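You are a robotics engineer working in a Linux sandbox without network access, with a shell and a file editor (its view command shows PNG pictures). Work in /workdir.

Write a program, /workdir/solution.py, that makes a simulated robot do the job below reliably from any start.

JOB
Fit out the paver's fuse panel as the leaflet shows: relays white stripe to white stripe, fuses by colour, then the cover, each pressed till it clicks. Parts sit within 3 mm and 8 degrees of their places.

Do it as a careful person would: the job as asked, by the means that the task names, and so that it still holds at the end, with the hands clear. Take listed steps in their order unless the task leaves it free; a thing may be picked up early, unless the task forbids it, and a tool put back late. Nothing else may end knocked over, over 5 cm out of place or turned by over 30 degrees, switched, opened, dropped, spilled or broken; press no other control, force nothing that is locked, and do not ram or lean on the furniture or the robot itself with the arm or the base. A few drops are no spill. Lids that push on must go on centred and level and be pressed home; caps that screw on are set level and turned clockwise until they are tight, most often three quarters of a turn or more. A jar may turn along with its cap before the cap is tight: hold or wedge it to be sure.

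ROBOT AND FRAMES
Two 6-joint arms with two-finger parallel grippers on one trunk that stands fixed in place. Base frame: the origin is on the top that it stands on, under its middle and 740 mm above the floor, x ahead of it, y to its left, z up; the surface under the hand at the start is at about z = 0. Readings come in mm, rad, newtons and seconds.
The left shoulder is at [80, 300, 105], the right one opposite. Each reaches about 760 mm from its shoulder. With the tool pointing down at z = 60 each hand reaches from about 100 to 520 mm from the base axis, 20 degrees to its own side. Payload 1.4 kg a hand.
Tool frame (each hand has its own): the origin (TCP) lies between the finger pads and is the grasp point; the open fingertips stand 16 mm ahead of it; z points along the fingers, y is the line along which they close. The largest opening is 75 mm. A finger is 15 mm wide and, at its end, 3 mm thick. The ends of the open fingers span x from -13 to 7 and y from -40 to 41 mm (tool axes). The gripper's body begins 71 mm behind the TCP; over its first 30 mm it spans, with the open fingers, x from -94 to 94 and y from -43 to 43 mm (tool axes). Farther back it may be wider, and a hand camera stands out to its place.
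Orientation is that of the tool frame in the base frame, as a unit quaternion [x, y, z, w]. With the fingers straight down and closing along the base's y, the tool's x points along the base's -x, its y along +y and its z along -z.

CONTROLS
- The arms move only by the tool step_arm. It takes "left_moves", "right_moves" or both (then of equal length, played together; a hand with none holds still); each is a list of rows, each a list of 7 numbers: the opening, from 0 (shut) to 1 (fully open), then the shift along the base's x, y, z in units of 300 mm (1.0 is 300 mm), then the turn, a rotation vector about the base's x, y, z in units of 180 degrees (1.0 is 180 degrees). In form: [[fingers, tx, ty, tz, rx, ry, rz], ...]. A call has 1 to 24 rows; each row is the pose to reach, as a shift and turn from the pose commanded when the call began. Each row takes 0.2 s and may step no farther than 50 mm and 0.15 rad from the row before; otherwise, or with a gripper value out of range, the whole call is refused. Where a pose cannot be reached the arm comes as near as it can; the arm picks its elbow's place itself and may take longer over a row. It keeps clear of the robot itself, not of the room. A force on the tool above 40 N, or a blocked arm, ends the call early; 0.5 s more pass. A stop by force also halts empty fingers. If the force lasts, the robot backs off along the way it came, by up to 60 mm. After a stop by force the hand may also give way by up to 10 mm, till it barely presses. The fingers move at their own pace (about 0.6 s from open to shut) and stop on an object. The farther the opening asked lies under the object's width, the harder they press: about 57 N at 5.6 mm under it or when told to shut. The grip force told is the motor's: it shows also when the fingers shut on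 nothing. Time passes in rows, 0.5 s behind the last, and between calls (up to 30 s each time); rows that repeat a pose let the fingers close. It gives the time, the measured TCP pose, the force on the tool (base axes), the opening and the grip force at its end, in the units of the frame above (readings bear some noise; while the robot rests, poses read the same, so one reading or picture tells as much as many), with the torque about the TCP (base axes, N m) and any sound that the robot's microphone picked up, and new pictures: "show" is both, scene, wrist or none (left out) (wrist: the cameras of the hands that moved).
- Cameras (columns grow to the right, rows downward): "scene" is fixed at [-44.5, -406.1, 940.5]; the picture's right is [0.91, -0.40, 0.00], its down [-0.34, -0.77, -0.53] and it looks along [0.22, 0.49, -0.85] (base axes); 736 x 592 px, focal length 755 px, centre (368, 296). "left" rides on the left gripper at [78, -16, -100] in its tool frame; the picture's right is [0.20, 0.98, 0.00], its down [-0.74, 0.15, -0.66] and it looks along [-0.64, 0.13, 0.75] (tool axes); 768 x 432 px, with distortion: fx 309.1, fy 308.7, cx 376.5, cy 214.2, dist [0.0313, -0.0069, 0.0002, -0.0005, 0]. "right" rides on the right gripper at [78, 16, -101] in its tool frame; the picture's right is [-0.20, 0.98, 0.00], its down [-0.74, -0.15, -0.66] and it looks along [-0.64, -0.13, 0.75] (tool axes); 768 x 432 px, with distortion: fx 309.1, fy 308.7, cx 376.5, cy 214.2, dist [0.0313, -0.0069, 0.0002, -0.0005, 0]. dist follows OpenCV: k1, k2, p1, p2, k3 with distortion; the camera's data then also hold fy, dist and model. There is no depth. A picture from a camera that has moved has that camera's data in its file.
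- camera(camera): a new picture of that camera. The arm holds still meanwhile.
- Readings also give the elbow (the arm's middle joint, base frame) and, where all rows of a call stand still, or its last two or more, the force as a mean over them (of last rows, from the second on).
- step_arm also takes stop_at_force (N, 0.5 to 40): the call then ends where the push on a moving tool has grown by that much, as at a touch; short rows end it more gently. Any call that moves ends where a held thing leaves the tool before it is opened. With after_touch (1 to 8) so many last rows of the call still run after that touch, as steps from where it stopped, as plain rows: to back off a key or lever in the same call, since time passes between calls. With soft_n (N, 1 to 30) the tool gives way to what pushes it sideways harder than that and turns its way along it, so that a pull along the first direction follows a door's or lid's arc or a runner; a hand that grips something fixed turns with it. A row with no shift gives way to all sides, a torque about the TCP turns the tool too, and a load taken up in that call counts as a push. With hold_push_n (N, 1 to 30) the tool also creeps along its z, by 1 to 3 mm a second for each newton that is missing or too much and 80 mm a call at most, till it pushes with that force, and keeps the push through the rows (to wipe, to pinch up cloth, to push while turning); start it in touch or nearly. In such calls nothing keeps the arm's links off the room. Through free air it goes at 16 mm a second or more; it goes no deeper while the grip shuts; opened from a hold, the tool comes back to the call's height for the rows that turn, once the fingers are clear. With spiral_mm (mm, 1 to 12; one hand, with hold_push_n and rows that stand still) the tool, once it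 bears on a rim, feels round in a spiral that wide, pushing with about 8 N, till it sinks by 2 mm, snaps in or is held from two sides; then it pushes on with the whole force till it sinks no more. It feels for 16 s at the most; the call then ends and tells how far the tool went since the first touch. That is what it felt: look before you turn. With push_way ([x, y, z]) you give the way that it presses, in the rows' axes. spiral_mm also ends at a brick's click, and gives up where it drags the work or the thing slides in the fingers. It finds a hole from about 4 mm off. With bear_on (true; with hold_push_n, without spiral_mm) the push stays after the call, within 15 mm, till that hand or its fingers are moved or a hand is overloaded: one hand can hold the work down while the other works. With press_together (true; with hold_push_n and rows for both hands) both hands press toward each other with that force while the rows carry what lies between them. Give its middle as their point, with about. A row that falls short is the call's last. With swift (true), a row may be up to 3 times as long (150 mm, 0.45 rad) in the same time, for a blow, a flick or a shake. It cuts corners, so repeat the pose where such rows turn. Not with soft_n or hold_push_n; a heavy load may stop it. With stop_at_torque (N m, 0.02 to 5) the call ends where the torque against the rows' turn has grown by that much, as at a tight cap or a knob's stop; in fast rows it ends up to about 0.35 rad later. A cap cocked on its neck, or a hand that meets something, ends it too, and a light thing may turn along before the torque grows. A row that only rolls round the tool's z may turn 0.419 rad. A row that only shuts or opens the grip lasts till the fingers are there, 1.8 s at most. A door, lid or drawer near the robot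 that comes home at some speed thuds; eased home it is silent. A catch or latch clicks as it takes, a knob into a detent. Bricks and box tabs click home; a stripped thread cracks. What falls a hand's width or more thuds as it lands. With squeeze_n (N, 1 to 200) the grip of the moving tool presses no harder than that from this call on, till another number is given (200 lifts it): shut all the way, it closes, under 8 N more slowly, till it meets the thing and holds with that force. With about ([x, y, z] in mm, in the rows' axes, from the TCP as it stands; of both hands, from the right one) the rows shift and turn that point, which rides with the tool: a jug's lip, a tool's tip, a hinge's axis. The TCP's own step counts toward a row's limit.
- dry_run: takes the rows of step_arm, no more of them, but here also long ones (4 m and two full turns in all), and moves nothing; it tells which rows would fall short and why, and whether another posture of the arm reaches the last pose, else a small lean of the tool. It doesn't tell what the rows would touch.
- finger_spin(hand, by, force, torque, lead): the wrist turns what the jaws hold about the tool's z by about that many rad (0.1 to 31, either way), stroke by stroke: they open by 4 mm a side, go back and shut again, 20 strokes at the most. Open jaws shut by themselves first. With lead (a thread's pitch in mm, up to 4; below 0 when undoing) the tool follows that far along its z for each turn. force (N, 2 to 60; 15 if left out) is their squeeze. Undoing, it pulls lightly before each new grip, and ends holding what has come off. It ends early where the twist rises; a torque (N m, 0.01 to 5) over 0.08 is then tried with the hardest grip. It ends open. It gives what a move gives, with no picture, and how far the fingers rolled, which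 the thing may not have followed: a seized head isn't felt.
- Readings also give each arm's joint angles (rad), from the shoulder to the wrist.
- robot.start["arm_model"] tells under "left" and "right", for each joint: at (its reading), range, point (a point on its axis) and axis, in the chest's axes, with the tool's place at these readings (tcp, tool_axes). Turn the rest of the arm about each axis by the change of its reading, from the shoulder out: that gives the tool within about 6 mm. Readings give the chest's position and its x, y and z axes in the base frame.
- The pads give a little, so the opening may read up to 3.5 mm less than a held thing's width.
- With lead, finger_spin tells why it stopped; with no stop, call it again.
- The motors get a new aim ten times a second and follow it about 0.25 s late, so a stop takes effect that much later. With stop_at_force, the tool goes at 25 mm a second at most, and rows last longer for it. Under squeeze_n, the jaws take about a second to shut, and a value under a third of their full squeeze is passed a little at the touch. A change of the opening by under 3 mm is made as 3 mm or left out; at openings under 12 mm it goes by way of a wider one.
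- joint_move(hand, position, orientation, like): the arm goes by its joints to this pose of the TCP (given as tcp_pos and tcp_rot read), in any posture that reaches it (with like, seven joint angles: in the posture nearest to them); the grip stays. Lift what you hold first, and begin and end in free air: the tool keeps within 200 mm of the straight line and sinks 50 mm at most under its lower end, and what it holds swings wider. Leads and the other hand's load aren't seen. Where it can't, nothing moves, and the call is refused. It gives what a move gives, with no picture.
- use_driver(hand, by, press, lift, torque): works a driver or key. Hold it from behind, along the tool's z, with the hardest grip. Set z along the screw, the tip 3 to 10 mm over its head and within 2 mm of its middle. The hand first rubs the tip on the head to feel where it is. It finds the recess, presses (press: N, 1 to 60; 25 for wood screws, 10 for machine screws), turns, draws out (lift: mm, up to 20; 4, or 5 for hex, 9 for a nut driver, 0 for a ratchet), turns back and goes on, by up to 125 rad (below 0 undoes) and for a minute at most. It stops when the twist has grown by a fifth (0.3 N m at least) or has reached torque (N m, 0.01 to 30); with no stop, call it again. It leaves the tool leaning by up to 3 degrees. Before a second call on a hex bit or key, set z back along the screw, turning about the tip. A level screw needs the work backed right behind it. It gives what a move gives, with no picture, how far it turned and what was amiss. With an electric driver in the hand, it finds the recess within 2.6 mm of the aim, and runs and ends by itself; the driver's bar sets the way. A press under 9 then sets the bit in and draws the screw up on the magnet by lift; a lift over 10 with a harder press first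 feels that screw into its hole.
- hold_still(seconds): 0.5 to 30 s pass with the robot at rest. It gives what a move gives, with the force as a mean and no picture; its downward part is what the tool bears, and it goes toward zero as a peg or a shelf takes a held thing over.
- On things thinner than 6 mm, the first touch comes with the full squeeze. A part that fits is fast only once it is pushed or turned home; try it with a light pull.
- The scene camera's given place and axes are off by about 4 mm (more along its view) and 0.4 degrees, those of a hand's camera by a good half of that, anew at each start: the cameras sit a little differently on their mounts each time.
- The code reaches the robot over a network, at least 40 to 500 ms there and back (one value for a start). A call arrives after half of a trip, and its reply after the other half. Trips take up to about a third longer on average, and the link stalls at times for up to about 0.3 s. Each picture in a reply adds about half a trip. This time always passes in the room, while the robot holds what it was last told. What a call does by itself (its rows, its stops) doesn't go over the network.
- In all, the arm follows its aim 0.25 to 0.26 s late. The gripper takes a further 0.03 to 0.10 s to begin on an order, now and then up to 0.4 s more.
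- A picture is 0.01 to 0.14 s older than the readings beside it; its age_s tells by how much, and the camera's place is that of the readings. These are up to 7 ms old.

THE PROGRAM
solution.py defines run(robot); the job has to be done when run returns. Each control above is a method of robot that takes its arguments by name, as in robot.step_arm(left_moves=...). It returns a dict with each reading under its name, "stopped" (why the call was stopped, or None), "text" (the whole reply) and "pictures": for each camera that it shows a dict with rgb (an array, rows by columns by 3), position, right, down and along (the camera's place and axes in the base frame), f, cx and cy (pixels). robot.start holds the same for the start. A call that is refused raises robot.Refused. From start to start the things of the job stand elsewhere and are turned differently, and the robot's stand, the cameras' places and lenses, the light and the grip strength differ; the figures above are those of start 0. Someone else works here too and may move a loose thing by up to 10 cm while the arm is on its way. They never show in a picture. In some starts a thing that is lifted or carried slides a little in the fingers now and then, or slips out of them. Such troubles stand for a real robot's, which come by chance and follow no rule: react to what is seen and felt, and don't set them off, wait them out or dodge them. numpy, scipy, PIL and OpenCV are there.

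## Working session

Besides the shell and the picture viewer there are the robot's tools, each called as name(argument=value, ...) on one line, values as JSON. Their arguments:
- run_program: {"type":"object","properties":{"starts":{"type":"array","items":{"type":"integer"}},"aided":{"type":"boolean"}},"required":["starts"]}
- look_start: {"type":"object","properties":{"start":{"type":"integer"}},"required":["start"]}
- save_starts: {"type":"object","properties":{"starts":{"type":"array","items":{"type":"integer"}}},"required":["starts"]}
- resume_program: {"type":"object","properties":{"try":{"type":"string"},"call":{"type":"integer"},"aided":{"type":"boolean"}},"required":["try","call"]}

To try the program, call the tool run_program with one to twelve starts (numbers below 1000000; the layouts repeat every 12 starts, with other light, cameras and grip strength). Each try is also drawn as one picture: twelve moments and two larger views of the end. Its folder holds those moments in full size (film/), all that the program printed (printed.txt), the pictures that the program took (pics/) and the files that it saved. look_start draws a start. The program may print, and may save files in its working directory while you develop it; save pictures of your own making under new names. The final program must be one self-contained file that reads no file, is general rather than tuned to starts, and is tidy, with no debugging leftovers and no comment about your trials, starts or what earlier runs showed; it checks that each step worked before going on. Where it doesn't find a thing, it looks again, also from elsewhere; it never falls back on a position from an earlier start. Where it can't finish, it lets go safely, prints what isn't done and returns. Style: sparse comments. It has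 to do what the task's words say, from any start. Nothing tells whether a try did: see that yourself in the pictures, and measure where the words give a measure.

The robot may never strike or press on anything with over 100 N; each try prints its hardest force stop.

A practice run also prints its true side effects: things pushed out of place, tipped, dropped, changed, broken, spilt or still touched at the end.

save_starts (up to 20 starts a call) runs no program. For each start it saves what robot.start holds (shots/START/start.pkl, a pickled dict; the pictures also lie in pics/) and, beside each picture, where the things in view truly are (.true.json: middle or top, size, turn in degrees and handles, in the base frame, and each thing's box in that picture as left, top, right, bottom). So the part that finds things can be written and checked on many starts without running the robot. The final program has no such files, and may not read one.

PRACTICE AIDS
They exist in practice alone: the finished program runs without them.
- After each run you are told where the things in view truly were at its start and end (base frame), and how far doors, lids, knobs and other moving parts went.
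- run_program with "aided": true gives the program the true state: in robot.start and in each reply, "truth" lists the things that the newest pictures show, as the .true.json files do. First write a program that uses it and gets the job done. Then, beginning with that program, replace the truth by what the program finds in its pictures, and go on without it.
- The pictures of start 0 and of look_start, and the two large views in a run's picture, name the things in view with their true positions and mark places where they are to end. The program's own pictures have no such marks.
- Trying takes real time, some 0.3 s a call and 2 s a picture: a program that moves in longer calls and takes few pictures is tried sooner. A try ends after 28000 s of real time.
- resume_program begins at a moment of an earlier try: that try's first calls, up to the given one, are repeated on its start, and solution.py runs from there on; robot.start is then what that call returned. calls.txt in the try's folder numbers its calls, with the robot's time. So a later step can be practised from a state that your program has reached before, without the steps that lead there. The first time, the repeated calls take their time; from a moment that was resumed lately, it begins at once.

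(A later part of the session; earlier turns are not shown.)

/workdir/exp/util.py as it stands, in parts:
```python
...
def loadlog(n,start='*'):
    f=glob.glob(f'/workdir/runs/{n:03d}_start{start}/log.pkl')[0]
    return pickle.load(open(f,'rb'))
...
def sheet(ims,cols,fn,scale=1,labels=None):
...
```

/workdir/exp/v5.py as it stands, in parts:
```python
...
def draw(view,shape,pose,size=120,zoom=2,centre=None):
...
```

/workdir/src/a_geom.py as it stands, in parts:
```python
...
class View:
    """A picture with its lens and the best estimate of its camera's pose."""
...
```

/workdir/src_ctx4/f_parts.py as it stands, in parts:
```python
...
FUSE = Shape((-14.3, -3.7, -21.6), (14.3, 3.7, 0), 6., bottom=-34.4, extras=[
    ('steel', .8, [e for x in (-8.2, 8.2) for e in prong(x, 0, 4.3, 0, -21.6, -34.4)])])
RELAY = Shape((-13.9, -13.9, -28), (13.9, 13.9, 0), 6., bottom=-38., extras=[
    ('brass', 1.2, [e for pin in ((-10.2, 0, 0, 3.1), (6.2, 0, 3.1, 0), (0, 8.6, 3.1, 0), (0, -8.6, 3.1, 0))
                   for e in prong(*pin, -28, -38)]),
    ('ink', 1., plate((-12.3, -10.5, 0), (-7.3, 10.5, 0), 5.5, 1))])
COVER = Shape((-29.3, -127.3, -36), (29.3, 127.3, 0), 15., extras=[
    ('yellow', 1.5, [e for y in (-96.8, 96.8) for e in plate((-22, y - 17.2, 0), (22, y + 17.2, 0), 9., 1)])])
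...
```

```bash
cd /workdir; wc runs/018_start0/say.txt; grep -v "^\[[0-9]*\] sight\|  try\|  fit\|way round" runs/018_start0/say.txt | head -150 | cut -c1-190
```

```text
 1318 15128 85623 runs/018_start0/say.txt
[61] views 28 uncovered 44 of 834
[61] leaflet [ 107.84 -161.02    0.  ] -6.25 [0.88 0.74 0.5 ]
[61] bar pale [-115.15 -174.8    18.  ] 0.12 [0.81 0.99 0.9 ]
[61] bar dark [-86.82 286.35  36.  ] 97.64 [0.7  0.62 0.53]
[61] found grey relay (array([-102.67,  176.73,   13.9 ]), 'err [ 0.2 -0.4 -0.1] tilt 90/90')
[61] found brown relay (array([-112.3 ,    3.69,   13.9 ]), 'err [-0.4 -0.4 -0.1] tilt 90/90')
[61] found grey relay (array([-195.69,   19.47,   13.9 ]), 'err [-0.2  0.4 -0.1] tilt 90/90')
[61] found orange fuse (array([   1.59, -257.25,    4.1 ]), 'err [ 0.3 -0.1  0.1] tilt 90/89')
[61] found yellow fuse (array([-240.75,  -58.15,    4.1 ]), 'err [-0.2  0.1  0.1] tilt 90/89')
[61] found green fuse (array([-157.26,  -72.38,    4.1 ]), 'err [-0.2 -0.3  0.1] tilt 90/89')
[61] found blue fuse (array([-132.35, -287.77,   28.97]), 'err [-0.5  0.1 13.4] tilt 179/0')
[61] found green fuse (array([-255.14, -138.01,    4.1 ]), 'err [0.1 0.5 0.1] tilt 90/89')
[61] found red fuse (array([-202.75, -341.41,    4.1 ]), 'err [0.3 0.3 0.1] tilt 90/89')
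[61] found cover (array([-86.82, 286.35,  18.  ]), 'err [3.2 0.4 0. ] tilt 0/0')
[61] == grey relay take left 5.17 [-105.96  177.5    23.82] 15.00
[64] recheck grey relay 0.57 [0.8 1.  1. ] err [-0.2 -0.2 -0.1] tilt 90/90
[66]   down 26 [ 0.02 -0.32 -0.25  0.01  0.17 -0.34]
[68]   down 13 [ 0.16 -0.69 -0.88 -0.14 -0.    0.02]
[70]   down 0 [-0.71 -0.39  0.85 -0.08  0.09  0.4 ]
[71] gripped 27.00 27.80
[73] measure grey relay 1.69 lean -103.16 [ 8.06  0.05 12.68] [0.67 0.9  1.  ] err [-0.6  0.1 -0. ] tilt 88/90
[73] == grey relay set_down left 4.92 [  6.75 219.65  26.41] 13.16
[74] measure grey relay 3.09 lean -106.11 [ 7.55 -0.01 15.54] [0.7  0.83 1.  ] err [-0.5 -0.6  1.2] tilt 94/94
[75]   down 15 [ 0.9  -0.15  1.09  0.18 -0.53  0.02]
[76]   down 4 [ 0.71  0.19  1.    0.22 -0.76 -0.1 ]
[79] == grey relay take left 2.98 [ -1.12 219.07  20.26] 45.00
[83] recheck grey relay 0.97 [0.9 1.  1. ] err [ 0.5 -0.2 -0.1] tilt 90/90
[89]   down 26 [-0.13  0.49 -1.31 -0.02  0.38  0.44]
[93]   down 13 [-0.13  0.02 -0.96  0.07  0.21 -0.05]
[95]   down 0 [ 0.42 -0.18 -0.25 -0.14 -0.03 -0.07]
[96] gripped 27.00 27.80
[98] measure grey relay 2.29 lean -41.58 [5.94 0.09 2.92] [0.81 0.75 1.  ] err [ 0.6  0.3 -0.8] tilt 87/90
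[98] == grey relay set_down left 2.43 [-110.22  183.62   38.24] 41.58
[102] measure grey relay 2.55 lean -40.70 [5.07 0.04 4.76] [0.87 1.   1.  ] err [-1.   2.  -2.1] tilt 1/4
[104]   down 15 [ 0.3  -1.32 -1.17 -0.25  0.01 -0.18]
[106]   down 4 [-0.78 -0.78 -1.13 -0.26  0.03  0.13]
[111] == grey relay take left 0.55 [-110.39  192.46   39.  ] 0.00
[113] recheck grey relay 3.70 [0.99 1.   1.  ] err [0.5 0.1 0. ] tilt 0/0
[117]   down 26 [ 0.27 -0.58 -0.32 -0.14 -0.04  0.25]
[119]   down 13 [-0.16 -0.59 -0.56 -0.18 -0.11  0.25]
[121]   down 0 [-0.04 -0.67  0.26 -0.14 -0.06  0.24]
[122] gripped 27.00 27.80
[124] measure grey relay 1.21 lean 2.13 [-0.68 -0.06  1.01] [0.89 1.   1.  ] err [-0.1  0.9 -0.6] tilt 2/0
[124] == grey relay insert left 0.60 [ 0.04 99.71 54.98] 2.16
[126] measure grey relay 0.27 lean 2.15 [-0.84 -0.07  1.18] [0.83 1.   1.  ] err [ 0.4 -0.2  0.2] tilt 0/2
[129]   down 28.00 [ 0.48  0.23 -0.53  0.02 -0.01 -0.08]
[130]   down 14.00 [-0.2  -0.54  0.67  0.07 -0.15 -0.19]
[131] measure grey relay 0.29 lean 2.22 [-0.92 -0.09  1.34] [0.9 1.  1. ] err [-0.   0.2 -0.5] tilt 0/2
[133]   down 13.50 [ 0.08 -0.3  -0.7   0.06 -0.    0.16]
[135]   push 5 [-1.16  0.98  6.63  0.17  0.29  0.17] None
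[136]   push 10 [-0.96  1.16  5.    0.15  0.41  0.2 ] None
[137]   push 15 [-1.27 -0.8   3.22  0.16  0.4  -0.39] None
[138]   push 19 [-2.09  0.03  1.49  0.18  0.53 -0.23] None
[139]   push 23 [-3.62 -0.91 -3.33  0.28  1.03 -0.48] snap
[140] inserted True [-0.32  0.47 -0.27  0.33  0.4  -0.24]
[142] inspect grey relay [-0.65  0.53 -0.52 -0.22 -0.42  0.21] [1.03 1.   1.  ] err [-0.5  0.5 -0.5] tilt 0/2
[142] == brown relay take right 3.44 [-114.66   -8.87   20.26] 45.00
[146] recheck brown relay 0.98 [1.06 0.81 1.  ] err [-0.4 -1.2 -0.1] tilt 90/90
[150]   down 26 [ 1.03  0.11  0.2  -0.3  -0.23 -0.38]
[154]   down 13 [ 0.29  0.36 -1.24 -0.1  -0.28 -0.05]
[156]   down 0 [-0.08  0.39 -0.04  0.23 -0.04 -0.07]
[157] gripped 27.40 27.80
[158] measure brown relay 4.52 lean -41.18 [ 4.6  -0.37  5.45] [0.91 0.73 1.  ] err [ 1.7  0.7 -1.3] tilt 86/89
[158] == brown relay set_down right 2.52 [-222.95 -200.29   41.08] 41.20
[160] measure brown relay 2.19 lean -43.35 [ 4.12 -0.79  6.71] [0.99 0.78 1.  ] err [-1.2 -0.9 -2.8] tilt 3/4
[162]   down 15 [-0.33 -0.32 -0.79 -0.15 -0.1   0.16]
[163]   down 4 [-0.41 -0.38 -0.04 -0.21 -0.1   0.07]
[166] == brown relay take left 0.54 [-231.11 -199.73   39.  ] 0.00
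[170] recheck brown relay 1.35 [0.9  0.61 1.  ] err [-1.4  0.3  0. ] tilt 0/0
[176]   down 26 [ 0.04  0.32 -0.38 -0.01  0.02 -0.01]
[182]   down 13 [ 0.24  0.85 -2.75  0.29  0.1  -0.15]
[184]   down 0 [ 0.28 -0.83  0.77 -0.35 -0.12  0.11]
[185] gripped 27.00 27.80
[187] measure brown relay 3.70 lean 1.95 [-3.33  0.23  3.83] [1.01 0.68 1.  ] err [ 0.7  1.2 -2.6] tilt 2/1
[187] == brown relay insert left 0.20 [-0.24 62.46 57.71] 2.00
[190] measure brown relay 1.94 lean 1.93 [-2.29  0.13  2.29] [1.02 0.66 1.  ] err [-0.5  0.3 -0.5] tilt 0/2
[193]   down 28.00 [ 1.14 -1.07  0.45 -0.26 -0.06  0.12]
[195]   down 14.00 [ 0.29 -0.01  0.79  0.41 -0.08  0.04]
[196] measure brown relay 0.27 lean 1.86 [-2.19  0.09  2.07] [0.98 0.66 1.  ] err [ 0.2  0.1 -0.1] tilt 0/2
[203]   down 13.50 [-0.01 -0.11 -1.57 -0.11  0.25 -0.22]
[205]   push 5 [-0.64  0.33  6.95 -0.    0.29 -0.17] None
[206]   push 10 [-0.97 -0.79  4.61 -0.02  0.37 -0.34] None
[207]   push 15 [-1.45 -0.63  3.32  0.05  0.49 -0.27] None
[208]   push 19 [-2.24 -0.48  1.18 -0.01  0.56 -0.24] None
[209]   push 23 [-2.96  1.   -3.08  0.17  0.92 -0.09] snap
[210] inserted True [-0.2   0.24  0.09  0.16  0.24 -0.18]
[212] inspect brown relay [-0.66  0.88  0.09 -1.   -0.27  0.02] [0.95 0.63 1.  ] err [-0.6  0.5  0.1] tilt 1/2
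[212] == grey relay take right 3.08 [-196.42   11.72   20.26] 45.00
[216] recheck grey relay 1.98 [0.86 1.   1.  ] err [-0.6 -1.1 -0.1] tilt 90/90
[218]   down 26 [ 0.23  0.5  -0.33  0.13  0.23  0.22]
[220]   down 13 [-0.13 -0.46  1.22  0.04  0.23  0.11]
[221]   down 0 [-0.26 -0.88  0.74 -0.11  0.23  0.15]
[222] gripped 27.40 27.80
[223] measure grey relay 2.55 lean -45.10 [10.67 -0.    2.97] [0.79 0.93 1.  ] err [ 0.9 -0.7 -0. ] tilt 89/87
[223] == grey relay set_down right 2.63 [-209.32 -262.43   34.54] 45.11
[229] measure grey relay 4.82 lean -40.01 [ 9.46 -0.61  5.06] [1. 1. 1.] err [ 1.1  0.4 -2.1] tilt 5/3
[231]   down 15 [ 0.04 -0.32  0.78  0.12 -0.15  0.03]
[233]   down 4 [ 0.06 -0.64 -0.85 -0.51 -0.21 -0.01]
[238] == grey relay take left 0.60 [-198.43 -260.8    39.  ] 0.00
grey relay: the left arm stopped: out of reach
[245] == grey relay take left 0.93 [-200.37 -261.28   39.  ] 0.00
[250] recheck grey relay 2.60 [0.95 1.   1.  ] err [-1.   0.3  0. ] tilt 0/0
[251]   down 26 [ 0.06  0.42 -0.66  0.27  0.12  0.02]
[255]   down 13 [-0.49  0.38  1.05  0.17 -0.23  0.26]
[258]   down 0 [ 0.51 -0.53 -0.32  0.17  0.03  0.14]
[259] gripped 27.00 27.80
[260] measure grey relay 0.76 lean -0.29 [-0.38  0.08  1.26] [0.78 0.98 1.  ] err [ 0.2  1.2 -0.5] tilt 1/1
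[260] == grey relay insert left 0.87 [ 0.09 18.63 55.26] 0.41
[262] measure grey relay 1.36 lean 0.71 [-0.45 -0.25  0.26] [0.89 1.   1.  ] err [-0.2 -1.1  1.4] tilt 1/1
[265]   down 28.00 [-0.53  0.17 -1.17 -0.36  0.23 -0.07]
[267]   down 14.00 [ 0.68 -0.25 -0.66  0.17 -0.26 -0.01]
[268] measure grey relay 0.60 lean -0.69 [-0.15 -0.21  0.38] [0.96 1.   1.  ] err [ 0.5 -1.2  1.2] tilt 2/1
[275]   down 13.50 [-3.    0.86 -0.71  0.25  0.39 -0.2 ]
[277]   push 5 [-2.9   1.31 11.31  0.24  0.39 -0.14] None
[278]   push 10 [-3.17  2.27 10.66  0.34  0.53 -0.09] None
[279]   push 15 [-3.7   1.47 10.21  0.42  0.61 -0.31] None
[280]   push 19 [-5.42  3.6   7.76  0.58  1.06 -0.04] None
[281]   push 23 [-6.17  3.84  5.27  0.81  1.55 -0.09] None
[282]   push 27 [-6.26  3.47  4.7   0.88  1.56 -0.12] None
[283]   push 31 [-6.08  4.5   4.21  0.97  1.62  0.08] None
[285] measure grey relay 0.28 lean -0.51 [-0.22 -0.22  0.16] [0.98 1.   1.  ] err [ 0.1 -0.1  0.7] tilt 0/1
[285] inserted False [-1.82  0.94 11.67 -0.07  0.24 -0.01]
[288]   down 28.00 [ 0.43  0.25 -0.04  0.18  0.21  0.09]
[289]   down 14.00 [-0.33 -0.62  0.7  -0.03  0.23 -0.39]
[290] measure grey relay 0.24 lean -0.25 [-0.24 -0.21  0.22] [0.97 1.   1.  ] err [ 1.  -0.8  1.6] tilt 0/1
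[291]   down 13.50 [ 0.09 -0.37  0.47 -0.12 -0.11 -0.29]
[293]   push 5 [-0.37  0.96  8.11  0.06  0.04 -0.16] None
[294]   push 10 [-0.4   1.57  6.08  0.24  0.35 -0.04] None
[295]   push 15 [-0.74  1.76  4.37  0.28  0.31 -0.08] None
[296]   push 19 [-3.17  1.03  0.71  0.48  0.92 -0.42] None
[297]   push 23 [-4.24  1.55 -4.63  0.72  1.43 -0.37] snap
[298] inserted True [ 0.67  0.32  1.13 -0.04  0.14 -0.07]
[300] inspect grey relay [0.11 0.01 0.8  0.43 0.02 0.07] [1.09 0.98 1.  ] err [0.1 0.2 0.8] tilt 0/1
[300] == orange fuse take left 1.04 [   0.48 -261.35   17.81] 15.00
[302] recheck orange fuse 1.52 [0.95 0.94 1.  ] err [-0.5  1.   0.1] tilt 90/89
[306]   down 26 [-0.03  0.89 -0.49  0.44 -0.09  0.05]
[310]   down 13 [-0.03 -0.39  0.2  -0.23 -0.14 -0.05]
[314]   down 0 [-0.7   0.79 -1.66 -0.    0.15  0.13]
[315] gripped 28.10 28.60
[316] measure orange fuse 1.13 lean 104.58 [-3.63  0.03 14.38] [0.79 0.88 1.  ] err [-0.6 -0.7 -0.6] tilt 89/88
[316] == orange fuse pivot left 0.47 [ 50.24 -25.07  52.45] 40.00
[318] measure orange fuse 2.74 lean 101.82 [-4.88  0.24 15.73] [0.75 1.   1.  ] err [ 2.2  1.1 -1.3] tilt 62/64
[320]   down 0 [-0.32 -0.03  2.4   0.14 -0.23 -0.09]
[325] measure orange fuse 6.61 lean -3.05 [1.25 0.35 8.62] [0.68 0.97 1.  ] err [ 13.    0.6 -15. ] tilt 4/100
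[325] == orange fuse insert left 0.03 [ -0.37 -16.71  66.54] 3.05
[326] measure orange fuse 1.50 lean -4.96 [0.62 0.26 9.08] [0.76 0.97 1.  ] err [  0.5 -12.8 -17. ] tilt 2/104
[328]   down 30.40 [ 0.33 -0.13 -1.35  0.03  0.03 -0.04]
[329]   down 16.40 [ 0.12 -0.03 -0.24 -0.06 -0.17  0.15]
[330] measure orange fuse 0.20 lean -4.86 [0.51 0.27 9.23] [0.8  0.96 1.  ] err [ -0.1 -13.5 -17.3] tilt 0/106
[337]   down 15.90 [ 0.01  0.66  1.38 -0.02  0.02 -0.01]
```

View /workdir/runs/018_start0/film.png

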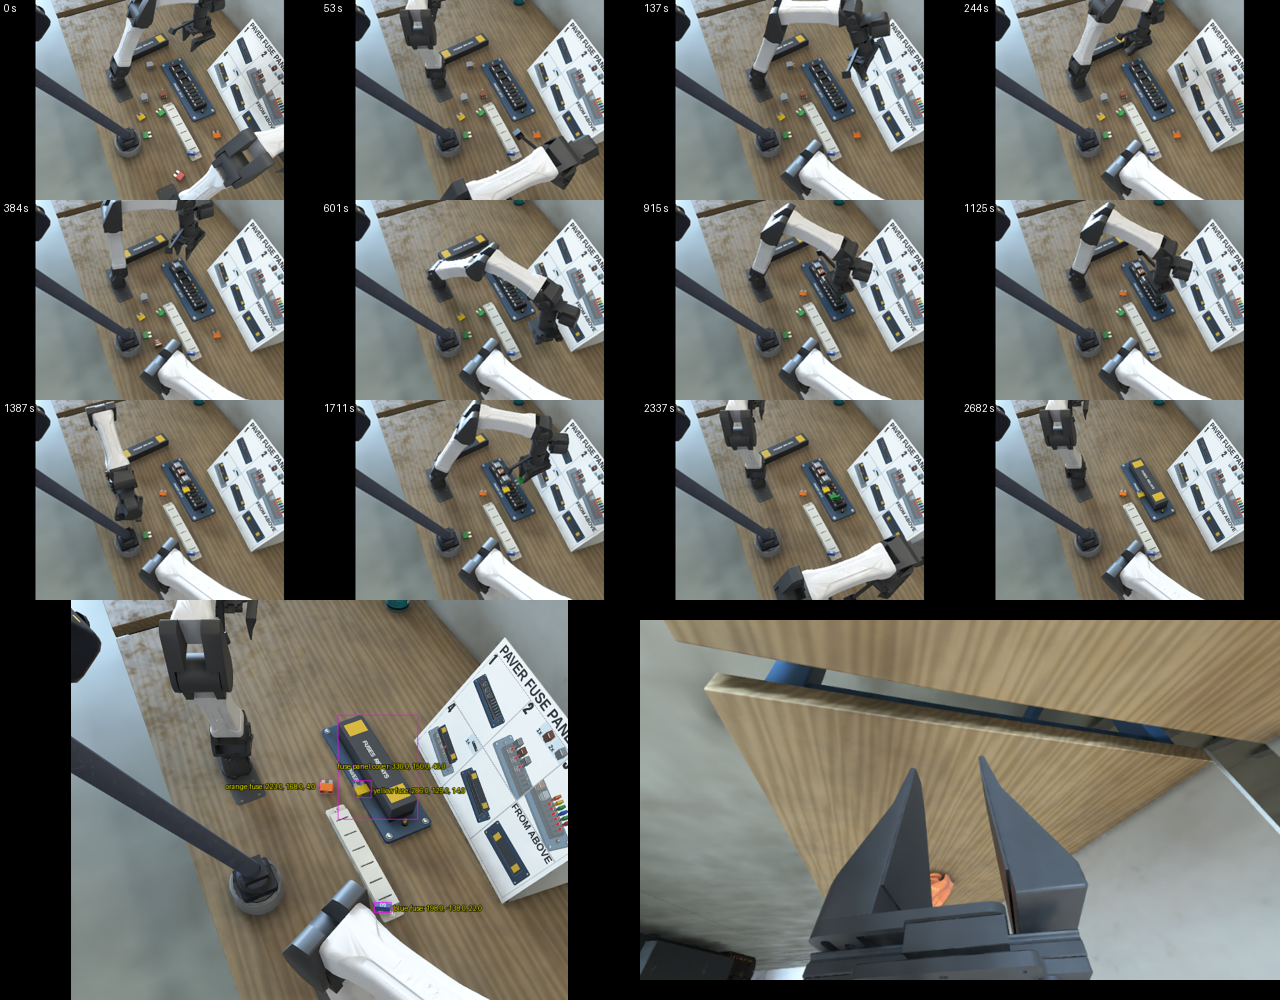

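```bash
cd /workdir && ls -l --time-style=full-iso solution.py runs/018_start0/ | cut -c30-; grep  "==\|measure\|inspect\|inserted\|^[a-z]\|recheck\|snap" runs/018_start0/say.txt | sed -n '62,200p' | cut -c1-150 | grep -v "inserted False" | head -90
```

```text
8 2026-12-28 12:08:31.121707704 +0000 solution.py



37719 1970-01-01 00:00:00.000000000 +0000 calls.txt
 4096 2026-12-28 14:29:54.609926328 +0000 film
21704 1970-01-01 00:00:00.000000000 +0000 film.png
94063 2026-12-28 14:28:28.797929994 +0000 log.pkl
20480 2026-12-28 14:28:16.457441650 +0000 pics
  260 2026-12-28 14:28:28.809929994 +0000 printed.txt
85623 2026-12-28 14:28:28.805929994 +0000 say.txt
91958 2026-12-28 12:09:40.893829806 +0000 solution.py
[346] measure orange fuse 7.11 lean -29.59 [ 2.75  0.38 10.24] [0.88 0.99 1.  ] err [  0.1 -16.5 -21.4] tilt 25/123
[348] inspect orange fuse [-0.07  0.4  -0.39  0.09  0.    0.11] [0.25 0.79 1.  ] err [ 1.9 -9.6 -8.6] tilt 0/128
[348] == orange fuse take left 0.01 [ -0. -14.  65.] 0.00
[349] recheck orange fuse 3.67 [0.67 0.76 1.  ] err [ -0.6 -10.6  -8.5] tilt 3/128
[360] measure orange fuse 37.27 lean 172.10 [-3.52  0.36 28.53] [0.49 0.4  1.  ] err [  0.6 -10.8   3.3] tilt 175/127
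[360] measure orange fuse 13.54 lean -26.57 [ 1.01  0.43 16.99] [0.65 0.77 1.  ] err [  0.2 -15.1 -17.8] tilt 23/127
[360] == orange fuse insert left 0.55 [ 0.62 -6.5  72.75] 26.57
[362] measure orange fuse 3.68 lean -22.87 [ 2.1   0.19 18.89] [0.66 0.7  1.  ] err [ -0.7   4.7 -23.6] tilt 3/150
[366] measure orange fuse 0.33 lean -23.13 [ 1.92  0.2  19.07] [0.6  0.32 1.  ] err [ -0.2   6.5 -23.5] tilt 0/147
[366] measure orange fuse 0.33 lean -23.13 [ 1.92  0.2  19.07] [0.6  0.32 1.  ] err [ -0.2   6.5 -23.5] tilt 0/147
[388] measure orange fuse 37.17 lean 157.10 [-7.31 -0.57 40.2 ] [0.5  0.43 1.  ] err [  0.5   5.9 -13. ] tilt 178/148
[388] measure orange fuse 12.77 lean -47.81 [12.74  0.06 15.4 ] [0.53 0.47 1.  ] err [  0.    4.3 -15.2] tilt 24/148
[398] measure orange fuse 3.10 lean -53.11 [11.64 -0.26 15.24] [0.52 0.59 1.  ] err [  0.8   0.6 -15.9] tilt 5/172
orange fuse: something is in the way
[403] == orange fuse set_down left 2.24 [-105.09   19.45   25.28] 36.95
[407] measure orange fuse 0.72 lean -54.10 [11.84 -0.17 14.88] [0.61 0.38 1.  ] err [ -8.4 -13.4  -0.9] tilt 91/87
[407] measure orange fuse 32.85 lean 148.46 [-4.13 -0.66 41.39] [0.71 0.67 1.  ] err [-6.2 -9.5 -6.5] tilt 111/87
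orange fuse: there is no way to bring it to its place
orange fuse: there is no way to bring it to its place
orange fuse: there is no way to bring it to its place
[407] == yellow fuse take left 1.11 [-239.76  -62.28   17.81] 15.00
[411] recheck yellow fuse 0.99 [0.93 1.   1.  ] err [-0.3  0.8  0.1] tilt 90/89
[430] measure yellow fuse 1.49 lean 104.15 [-2.98 -0.06 16.7 ] [0.73 0.71 1.  ] err [ 0.4  0.1 -1. ] tilt 89/89
[430] == yellow fuse pivot left 0.47 [ 49.14 -24.96  54.88] 40.00
[432] measure yellow fuse 2.51 lean 102.79 [-4.04  0.19 18.44] [0.82 1.   1.  ] err [ 2.1  1.6 -0.5] tilt 63/65
[439] measure yellow fuse 8.67 lean -3.01 [ 0.29  0.07 13.01] [0.76 1.   1.  ] err [ 13.8  -0.1 -17.5] tilt 3/104
[439] == yellow fuse insert left 0.17 [ -0.1  -34.97  70.98] 3.01
[440] measure yellow fuse 1.72 lean -5.73 [-0.24  0.16 13.49] [0.69 0.98 1.  ] err [ -0.  -14.4 -19.6] tilt 3/107
[445] measure yellow fuse 0.82 lean -6.07 [ 0.17  0.41 13.02] [0.71 0.97 1.  ] err [  0.3 -13.6 -19.8] tilt 1/110
[455] measure yellow fuse 1.32 lean -5.25 [-0.82  0.4  13.77] [0.69 0.98 1.  ] err [  1.  -14.9 -20.3] tilt 0/109
[462] measure yellow fuse 0.74 lean -5.59 [-0.64  0.32 14.06] [0.71 0.98 1.  ] err [  0.6 -14.5 -20.6] tilt 1/109
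[478] measure yellow fuse 0.72 lean -5.46 [-0.73  0.55 13.74] [0.68 0.98 1.  ] err [  1.  -14.9 -20.5] tilt 1/108
[485] measure yellow fuse 1.11 lean -5.23 [-1.06  0.29 14.57] [0.69 0.98 1.  ] err [  0.8 -14.8 -20.7] tilt 1/109
[499] measure yellow fuse 0.56 lean -5.31 [-1.27  0.56 14.22] [0.68 0.97 1.  ] err [  0.3 -15.8 -21.2] tilt 2/108
[506] measure yellow fuse 0.55 lean -5.51 [-0.87  0.39 14.36] [0.7  0.98 1.  ] err [  0.3 -13.5 -20.9] tilt 0/109
[522] measure yellow fuse 1.04 lean -4.65 [-1.68  0.62 14.69] [0.67 0.99 1.  ] err [  1.5 -15.5 -21.7] tilt 1/108
[528] measure yellow fuse 0.89 lean -3.95 [-1.43  0.49 14.31] [0.69 0.99 1.  ] err [  1.  -14.9 -20.9] tilt 1/108
[544] measure yellow fuse 1.00 lean -5.18 [-1.77  0.42 14.76] [0.7 1.  1. ] err [  0.  -16.9 -21.2] tilt 2/107
[551] measure yellow fuse 0.54 lean -4.98 [-1.48  0.45 14.4 ] [0.71 1.   1.  ] err [  0.4 -14.9 -21.5] tilt 0/109
[567] measure yellow fuse 0.73 lean -4.30 [-1.59  0.55 13.76] [0.69 1.   1.  ] err [  0.7 -15.9 -21.6] tilt 1/108
yellow fuse: it will not go in
[570] == yellow fuse insert left 1.35 [ -0.94 -33.46  71.81] 4.58
[571] measure yellow fuse 0.72 lean -5.37 [-1.44  0.44 14.35] [0.75 1.   1.  ] err [  0.9 -14.9 -21.1] tilt 1/108
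[574] measure yellow fuse 0.01 lean -5.38 [-1.43  0.45 14.35] [0.73 1.   1.  ] err [  0.5 -15.4 -21.1] tilt 0/109
[585] measure yellow fuse 0.68 lean -4.47 [-1.59  0.55 13.79] [0.71 1.   1.  ] err [  0.6 -16.3 -21.7] tilt 2/108
[591] measure yellow fuse 0.57 lean -5.34 [-1.39  0.42 14.23] [0.74 1.   1.  ] err [  1.  -15.7 -21.7] tilt 1/108
[601] measure yellow fuse 0.53 lean -4.60 [-1.64  0.57 13.86] [0.73 1.   1.  ] err [  1.  -14.8 -21. ] tilt 2/108
[607] measure yellow fuse 0.29 lean -4.18 [-1.61  0.55 13.84] [0.73 1.   1.  ] err [  0.3 -15.1 -21.1] tilt 1/108
[618] measure yellow fuse 0.54 lean -5.22 [-1.37  0.46 13.5 ] [0.74 1.   1.  ] err [  0.7 -15.6 -20.4] tilt 2/108
[624] measure yellow fuse 0.44 lean -4.17 [-1.51  0.53 13.68] [0.74 1.   1.  ] err [  1.2 -15.1 -20.6] tilt 1/108
[640] measure yellow fuse 0.64 lean -5.47 [-1.6   0.53 13.78] [0.72 1.   1.  ] err [  0.9 -16.9 -20.9] tilt 2/107
[644] measure yellow fuse 0.85 lean -4.42 [-1.3   0.45 13.37] [0.73 1.   1.  ] err [  1.  -14.6 -20.9] tilt 1/109
[660] measure yellow fuse 0.51 lean -5.55 [-1.26  0.43 13.25] [0.72 0.99 1.  ] err [  1.2 -14.6 -20.5] tilt 2/107
[666] measure yellow fuse 0.48 lean -4.50 [-1.25  0.44 13.29] [0.74 0.99 1.  ] err [  0.9 -14.9 -21.2] tilt 1/108
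[680] measure yellow fuse 0.44 lean -5.28 [-1.2   0.41 13.12] [0.74 1.   1.  ] err [  1.  -14.5 -20.5] tilt 2/107
yellow fuse: it will not go in
[683] == yellow fuse insert left 2.60 [ -0.76 -34.02  71.16] 5.49
[684] measure yellow fuse 0.59 lean -4.23 [-1.49  0.45 13.53] [0.72 1.   1.  ] err [ -0.2 -14.2 -21.1] tilt 1/108
[688] measure yellow fuse 0.21 lean -4.32 [-1.38  0.51 13.39] [0.74 1.   1.  ] err [  0.4 -15.8 -20.5] tilt 0/107
[704] measure yellow fuse 0.55 lean -4.33 [-1.59  0.54 12.9 ] [0.73 1.   1.  ] err [  0.2 -16.5 -20.5] tilt 2/107
[708] measure yellow fuse 0.55 lean -4.47 [-1.12  0.4  13.02] [0.76 1.   1.  ] err [  1.4 -15.1 -20.8] tilt 0/107
[719] measure yellow fuse 0.52 lean -4.36 [-1.52  0.62 12.82] [0.73 1.   1.  ] err [  0.6 -15.1 -20.5] tilt 2/107
[725] measure yellow fuse 0.56 lean -4.44 [-1.05  0.35 12.9 ] [0.76 1.   1.  ] err [  0.3 -15.7 -20.5] tilt 0/107
[738] measure yellow fuse 0.51 lean -4.45 [-1.34  0.45 12.54] [0.74 1.   1.  ] err [ -0.2 -15.6 -20.3] tilt 2/107
[744] measure yellow fuse 0.52 lean -4.57 [-0.94  0.3  12.73] [0.73 1.   1.  ] err [  0.4 -14.7 -20.6] tilt 0/107
[756] measure yellow fuse 0.50 lean -4.43 [-1.32  0.42 12.51] [0.71 1.   1.  ] err [  1.1 -15.2 -20.1] tilt 2/107
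[762] measure yellow fuse 0.49 lean -4.44 [-1.04  0.34 12.87] [0.74 1.   1.  ] err [  0.6 -14.3 -20.4] tilt 0/107
[772] measure yellow fuse 0.48 lean -4.43 [-1.33  0.43 12.52] [0.73 1.   1.  ] err [ -0.2 -15.6 -20.3] tilt 2/106
[779] measure yellow fuse 0.49 lean -4.53 [-0.91  0.32 12.69] [0.76 1.   1.  ] err [  0.3 -14.  -19.8] tilt 0/107
[791] measure yellow fuse 0.51 lean -4.37 [-1.35  0.48 12.56] [0.73 1.   1.  ] err [  0.2 -15.1 -20.4] tilt 2/107
yellow fuse: it will not go in
[794] == yellow fuse insert left 3.75 [ -0.77 -33.62  70.61] 4.57
[795] measure yellow fuse 0.63 lean -4.16 [-1.18  0.37 13.04] [0.74 1.   1.  ] err [  1.  -14.7 -20.5] tilt 0/107
[798] measure yellow fuse 0.33 lean -4.30 [-1.    0.3  12.79] [0.74 1.   1.  ] err [  0.2 -14.5 -20.6] tilt 0/107
[808] measure yellow fuse 0.55 lean -4.36 [-1.43  0.46 12.7 ] [0.72 1.   1.  ] err [  1.  -14.5 -20.5] tilt 2/106
[812] measure yellow fuse 0.58 lean -3.68 [-1.21  0.37 12.77] [0.73 1.   1.  ] err [  0.5 -15.3 -20.7] tilt 1/107
[824] measure yellow fuse 0.74 lean -4.30 [-1.58  0.52 12.92] [0.72 1.   1.  ] err [  0.3 -15.5 -20.5] tilt 2/105
[831] measure yellow fuse 0.70 lean -3.47 [-1.66  0.54 13.35] [0.76 1.   1.  ] err [  1.1 -15.9 -21.4] tilt 1/106
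[847] measure yellow fuse 0.80 lean -4.37 [-1.47  0.46 12.75] [0.72 1.   1.  ] err [  0.2 -16.8 -20.4] tilt 2/105
[853] measure yellow fuse 0.61 lean -2.97 [-1.52  0.58 12.87] [0.75 1.   1.  ] err [  1.1 -15.1 -19.9] tilt 1/107
[869] measure yellow fuse 0.68 lean -4.25 [-1.64  0.54 12.99] [0.73 1.   1.  ] err [  1.  -15.2 -20.8] tilt 2/105
[875] measure yellow fuse 0.83 lean -2.92 [-1.46  0.46 12.71] [0.76 1.   1.  ] err [  0.8 -15.3 -19.7] tilt 1/106
[889] measure yellow fuse 0.60 lean -4.46 [-1.29  0.41 12.49] [0.71 1.   1.  ] err [  0.1 -15.6 -19.5] tilt 3/105
[893] measure yellow fuse 0.61 lean -2.92 [-1.34  0.41 12.52] [0.76 1.   1.  ] err [  0.6 -15.2 -20.3] tilt 1/106
[907] measure yellow fuse 0.56 lean -4.42 [-1.2   0.36 12.36] [0.73 1.   1.  ] err [  0.  -15.8 -19.4] tilt 3/104
yellow fuse: it will not go in
[910] == green fuse take left 4.71 [-160.57  -66.72   17.48] 7.95
[912] recheck green fuse 0.38 [0.96 1.   1.  ] err [-0.3 -0.1  0.1] tilt 90/89
[921] measure green fuse 9.43 lean 163.77 [ 1.95 15.33 21.62] [0.27 0.9  1.  ] err [-1.2 -4.9 -4.3] tilt 89/87
[921] measure green fuse 29.81 lean -112.62 [-3.78 15.32 32.98] [0.4  0.99 1.  ] err [ -8.3  -7.2 -14.6] tilt 90/87
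```

```bash
cd /workdir && cat > exp/show.py <<'EOF'
exec(open('/workdir/exp/v5.py').read())
def logview(log,i):
    d=log[i]; c=[c for c in d['pics'] if c!='scene'][0]; p=d['pics'][c]
    v=View(dict(p,rgb=cv2.imdecode(p['rgb'],1)[:,:,::-1])); v.cam=c; v.pose=d['notes'].get('pose'); v.i=i; v.width=d.get(c+'_width'); v.q=d['notes'].get('q')
    return v
SH={'fuse':FUSE,'relay':RELAY,'cover':COVER}
if sys.argv[0].endswith('show.py'):
    n,st=sys.argv[1].split(':'); log=loadlog(int(n),st); ims=[];lab=[]
    for a in sys.argv[2:]:
        full=a.endswith('f'); i=int(a.rstrip('f'))
        while not log[i]['pics']: i+=1
        v=logview(log,i); fit=log[i]['notes'].get('fit')
        if full: ims.append(cv2.resize(v.rgb[:,:,::-1],(640,360)))
        elif fit and v.pose is not None:
            s=SH[fit[0].split()[-1]]; ims.append(draw(v,s,fit[1],130 if s is not COVER else 420,2 if s is not COVER else 260/420))
        else: ims.append(cv2.resize(v.rgb[130:300,290:460,::-1],(260,260)))
        lab.append(i)
    sheet(ims,2 if full else 5,'v/a.png',1,lab)
EOF
python3 exp/show.py 18:0 302 316 318 325 326 330
```

```text
(no output)
```

View /workdir/v/a.png

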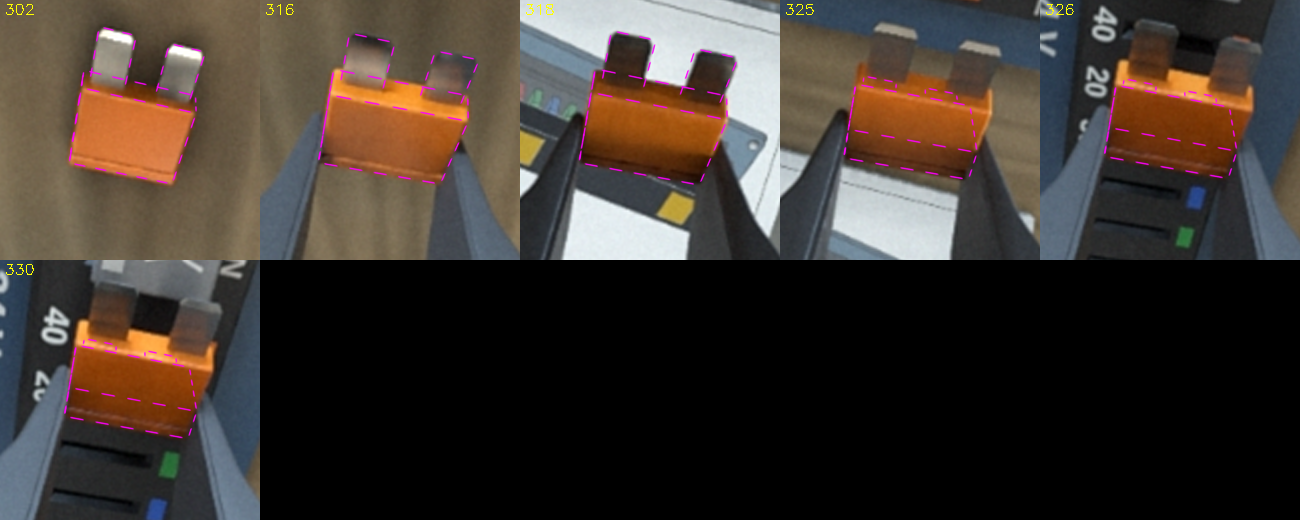

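```bash
cd /workdir && ls -l --time-style=full-iso runs/018_start0/pics | awk '{print $7,$9}' | grep png | sed -n '1~20p'; head -5 runs/018_start0/calls.txt; awk 'NR%100==0' runs/018_start0/calls.txt; for r in 006 007 008 009 010 011 012 013 016; do d=$(ls -d runs/${r}_*); echo $d $(stat -c %Y $d/solution.py) $(( $(stat -c %Y $d/log.pkl) - $(stat -c %Y $d/solution.py) )) $(tail -1 $d/calls.txt) $(ls $d/pics | grep -c png); done; for d in runs/015_*; do echo $d $(( $(stat -c %Y $d/log.pkl) - $(stat -c %Y $d/solution.py) )) $(tail -1 $d/calls.txt) $(ls $d/pics | grep -c png); done; ps aux --sort=-%cpu | head -5; nproc
```

```text
00:00:00.000000000 000_left.png
00:00:00.000000000 060_left.png
00:00:00.000000000 1031_left.png
00:00:00.000000000 1118_left.png
00:00:00.000000000 1228_left.png
00:00:00.000000000 1358_left.png
00:00:00.000000000 1460_left.png
00:00:00.000000000 1611_left.png
00:00:00.000000000 1711_left.png
00:00:00.000000000 195_right.png
00:00:00.000000000 371_left.png
00:00:00.000000000 535_left.png
00:00:00.000000000 734_left.png
00:00:00.000000000 905_left.png
1 0.8 s joint_move
2 1.6 s joint_move
3 3.4 s step_arm
4 5.1 s step_arm
5 10.1 s step_arm
100 270.2 s step_arm
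200 421.9 s step_arm
300 589.6 s step_arm
400 725.5 s step_arm
500 852.7 s step_arm
600 972.7 s step_arm
700 1092.1 s step_arm
800 1215.2 s step_arm
900 1334.1 s step_arm
1000 1499.2 s dry_run
1100 1719.9 s dry_run
1200 1878.2 s step_arm
1300 2014.5 s step_arm
1400 2199.7 s step_arm
1500 2370.3 s step_arm
1600 2499.5 s step_arm
1700 2638.6 s step_arm
runs/006_start0 1798450456 347 107 183.7 s step_arm 13
runs/007_start0 1798451118 238 42 94.8 s step_arm 25
runs/008_start0 1798451473 387 78 157.2 s step_arm 30
runs/009_start0 1798452009 72 28 79.7 s step_arm 6
runs/010_start0 1798452773 136 43 111.9 s step_arm 13
runs/011_start0 1798452975 452 102 200.1 s step_arm 39
runs/012_start0 1798453707 260 108 207.0 s step_arm 20
runs/013_start0 1798454029 106 99 196.5 s step_arm 16
runs/016_start0 1798456106 238 705 47.9 s dry_run 3
runs/015_start24 665 71 318.0 s step_arm 51
runs/015_start25 608 82 292.4 s step_arm 50
runs/015_start26 628 69 317.9 s step_arm 50
runs/015_start27 584 73 282.2 s step_arm 48
runs/015_start28 618 71 315.2 s step_arm 51
runs/015_start30 658 75 322.4 s step_arm 51
runs/015_start31 599 70 294.5 s step_arm 51
runs/015_start32 608 68 303.7 s step_arm 50
runs/015_start33 713 78 347.0 s step_arm 53
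runs/015_start34 657 71 315.7 s step_arm 50
runs/015_start35 673 72 326.2 s step_arm 50
USER       PID %CPU %MEM    VSZ   RSS TTY      STAT START   TIME COMMAND
agent     4673  7.3  0.0   5736  3032 ?        S    14:31   0:00 bash /dev/fd/3
root      2829  0.3  0.0      0     0 ?        I    10:54   0:40 [kdamond.0]
root         1  0.3  0.3  65492 13468 ?        S<Ll 08:45   1:04 /process_api --firecracker-init --addr 0.0.0.0:2024 --max-ws-buffer-size 32768 --block-local-connections --log-vsock-port 5002 --control-vsock-port 5001 --listen-vsock-port 2024 --tcp-readiness-only --auth-required
2
```

```bash
cd /workdir && for d in runs/004_* runs/005_* runs/014_* runs/015_*; do echo $d $(date -d @$(stat -c %Y $d/solution.py) +%T) $(date -d @$(stat -c %Y $d/log.pkl 2>/dev/null || echo 0) +%T) $(date -d @$(stat -c %Y $d/film) +%T) $(tail -1 $d/calls.txt) $(ls $d/pics | grep -c png) $(tail -1 $d/printed.txt | cut -c1-40); done; cat runs/018_start0/printed.txt | tail -2; free -m
```

```text
runs/004_start12 09:00:36 09:01:52 09:02:08 12 30.6 s step_arm 11
runs/004_start13 09:00:34 09:01:52 09:02:07 12 33.0 s step_arm 11
runs/004_start14 09:00:32 09:01:49 09:02:02 12 28.1 s step_arm 11
runs/004_start15 08:59:54 09:01:11 09:01:26 12 27.9 s step_arm 11
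runs/004_start16 09:00:34 09:01:52 09:02:07 12 30.2 s step_arm 11
runs/004_start17 09:01:06 09:02:19 09:02:31 12 29.3 s step_arm 11
runs/004_start18 09:01:11 09:02:24 09:02:35 12 29.7 s step_arm 11
runs/004_start19 08:59:55 09:01:23 09:01:35 12 32.7 s step_arm 11
runs/004_start20 08:59:53 09:01:19 09:01:30 12 29.9 s step_arm 11
runs/004_start21 09:01:15 09:02:29 09:02:38 12 28.3 s step_arm 11
runs/004_start22 08:59:53 09:01:11 09:01:27 12 28.2 s step_arm 11
runs/004_start23 09:01:16 09:02:31 09:02:40 12 31.5 s step_arm 11
runs/005_start13 09:05:04 09:17:05 09:17:25 220 384.9 s step_arm 63
runs/005_start14 09:05:05 09:15:41 09:15:58 220 310.8 s step_arm 63
runs/005_start23 09:05:02 09:16:31 09:16:50 220 353.9 s step_arm 63
runs/014_start29 10:40:43 10:50:42 10:51:00 72 307.7 s step_arm 48 calls 73 pics 48 cpu 13
runs/015_start24 10:54:01 11:05:06 11:05:27 71 318.0 s step_arm 51 calls 72 pics 51 cpu 24
runs/015_start25 10:54:30 11:04:38 11:04:58 82 292.4 s step_arm 50 calls 83 pics 50 cpu 18
runs/015_start26 10:55:13 11:05:41 11:05:57 69 317.9 s step_arm 50 calls 70 pics 50 cpu 24
runs/015_start27 10:55:10 11:04:54 11:05:14 73 282.2 s step_arm 48 calls 74 pics 48 cpu 17
runs/015_start28 10:55:18 11:05:36 11:05:53 71 315.2 s step_arm 51 calls 72 pics 51 cpu 24
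runs/015_start30 10:54:36 11:05:34 11:05:51 75 322.4 s step_arm 51 calls 76 pics 51 cpu 25
runs/015_start31 10:54:38 11:04:37 11:04:57 70 294.5 s step_arm 51 calls 71 pics 51 cpu 24
runs/015_start32 10:54:38 11:04:46 11:05:04 68 303.7 s step_arm 50 calls 69 pics 50 cpu 23
runs/015_start33 10:54:02 11:05:55 11:06:12 78 347.0 s step_arm 53 calls 79 pics 53 cpu 23
runs/015_start34 10:54:02 11:04:59 11:05:20 71 315.7 s step_arm 50 calls 72 pics 50 cpu 25
runs/015_start35 10:54:01 11:05:14 11:05:34 72 326.2 s step_arm 50 calls 73 pics 50 cpu 25

calls 1730 pics 272 cpu 175
               total        used        free      shared  buff/cache   available
Mem:            3984         340        3445          13         423        3644
Swap:              0           0           0
```

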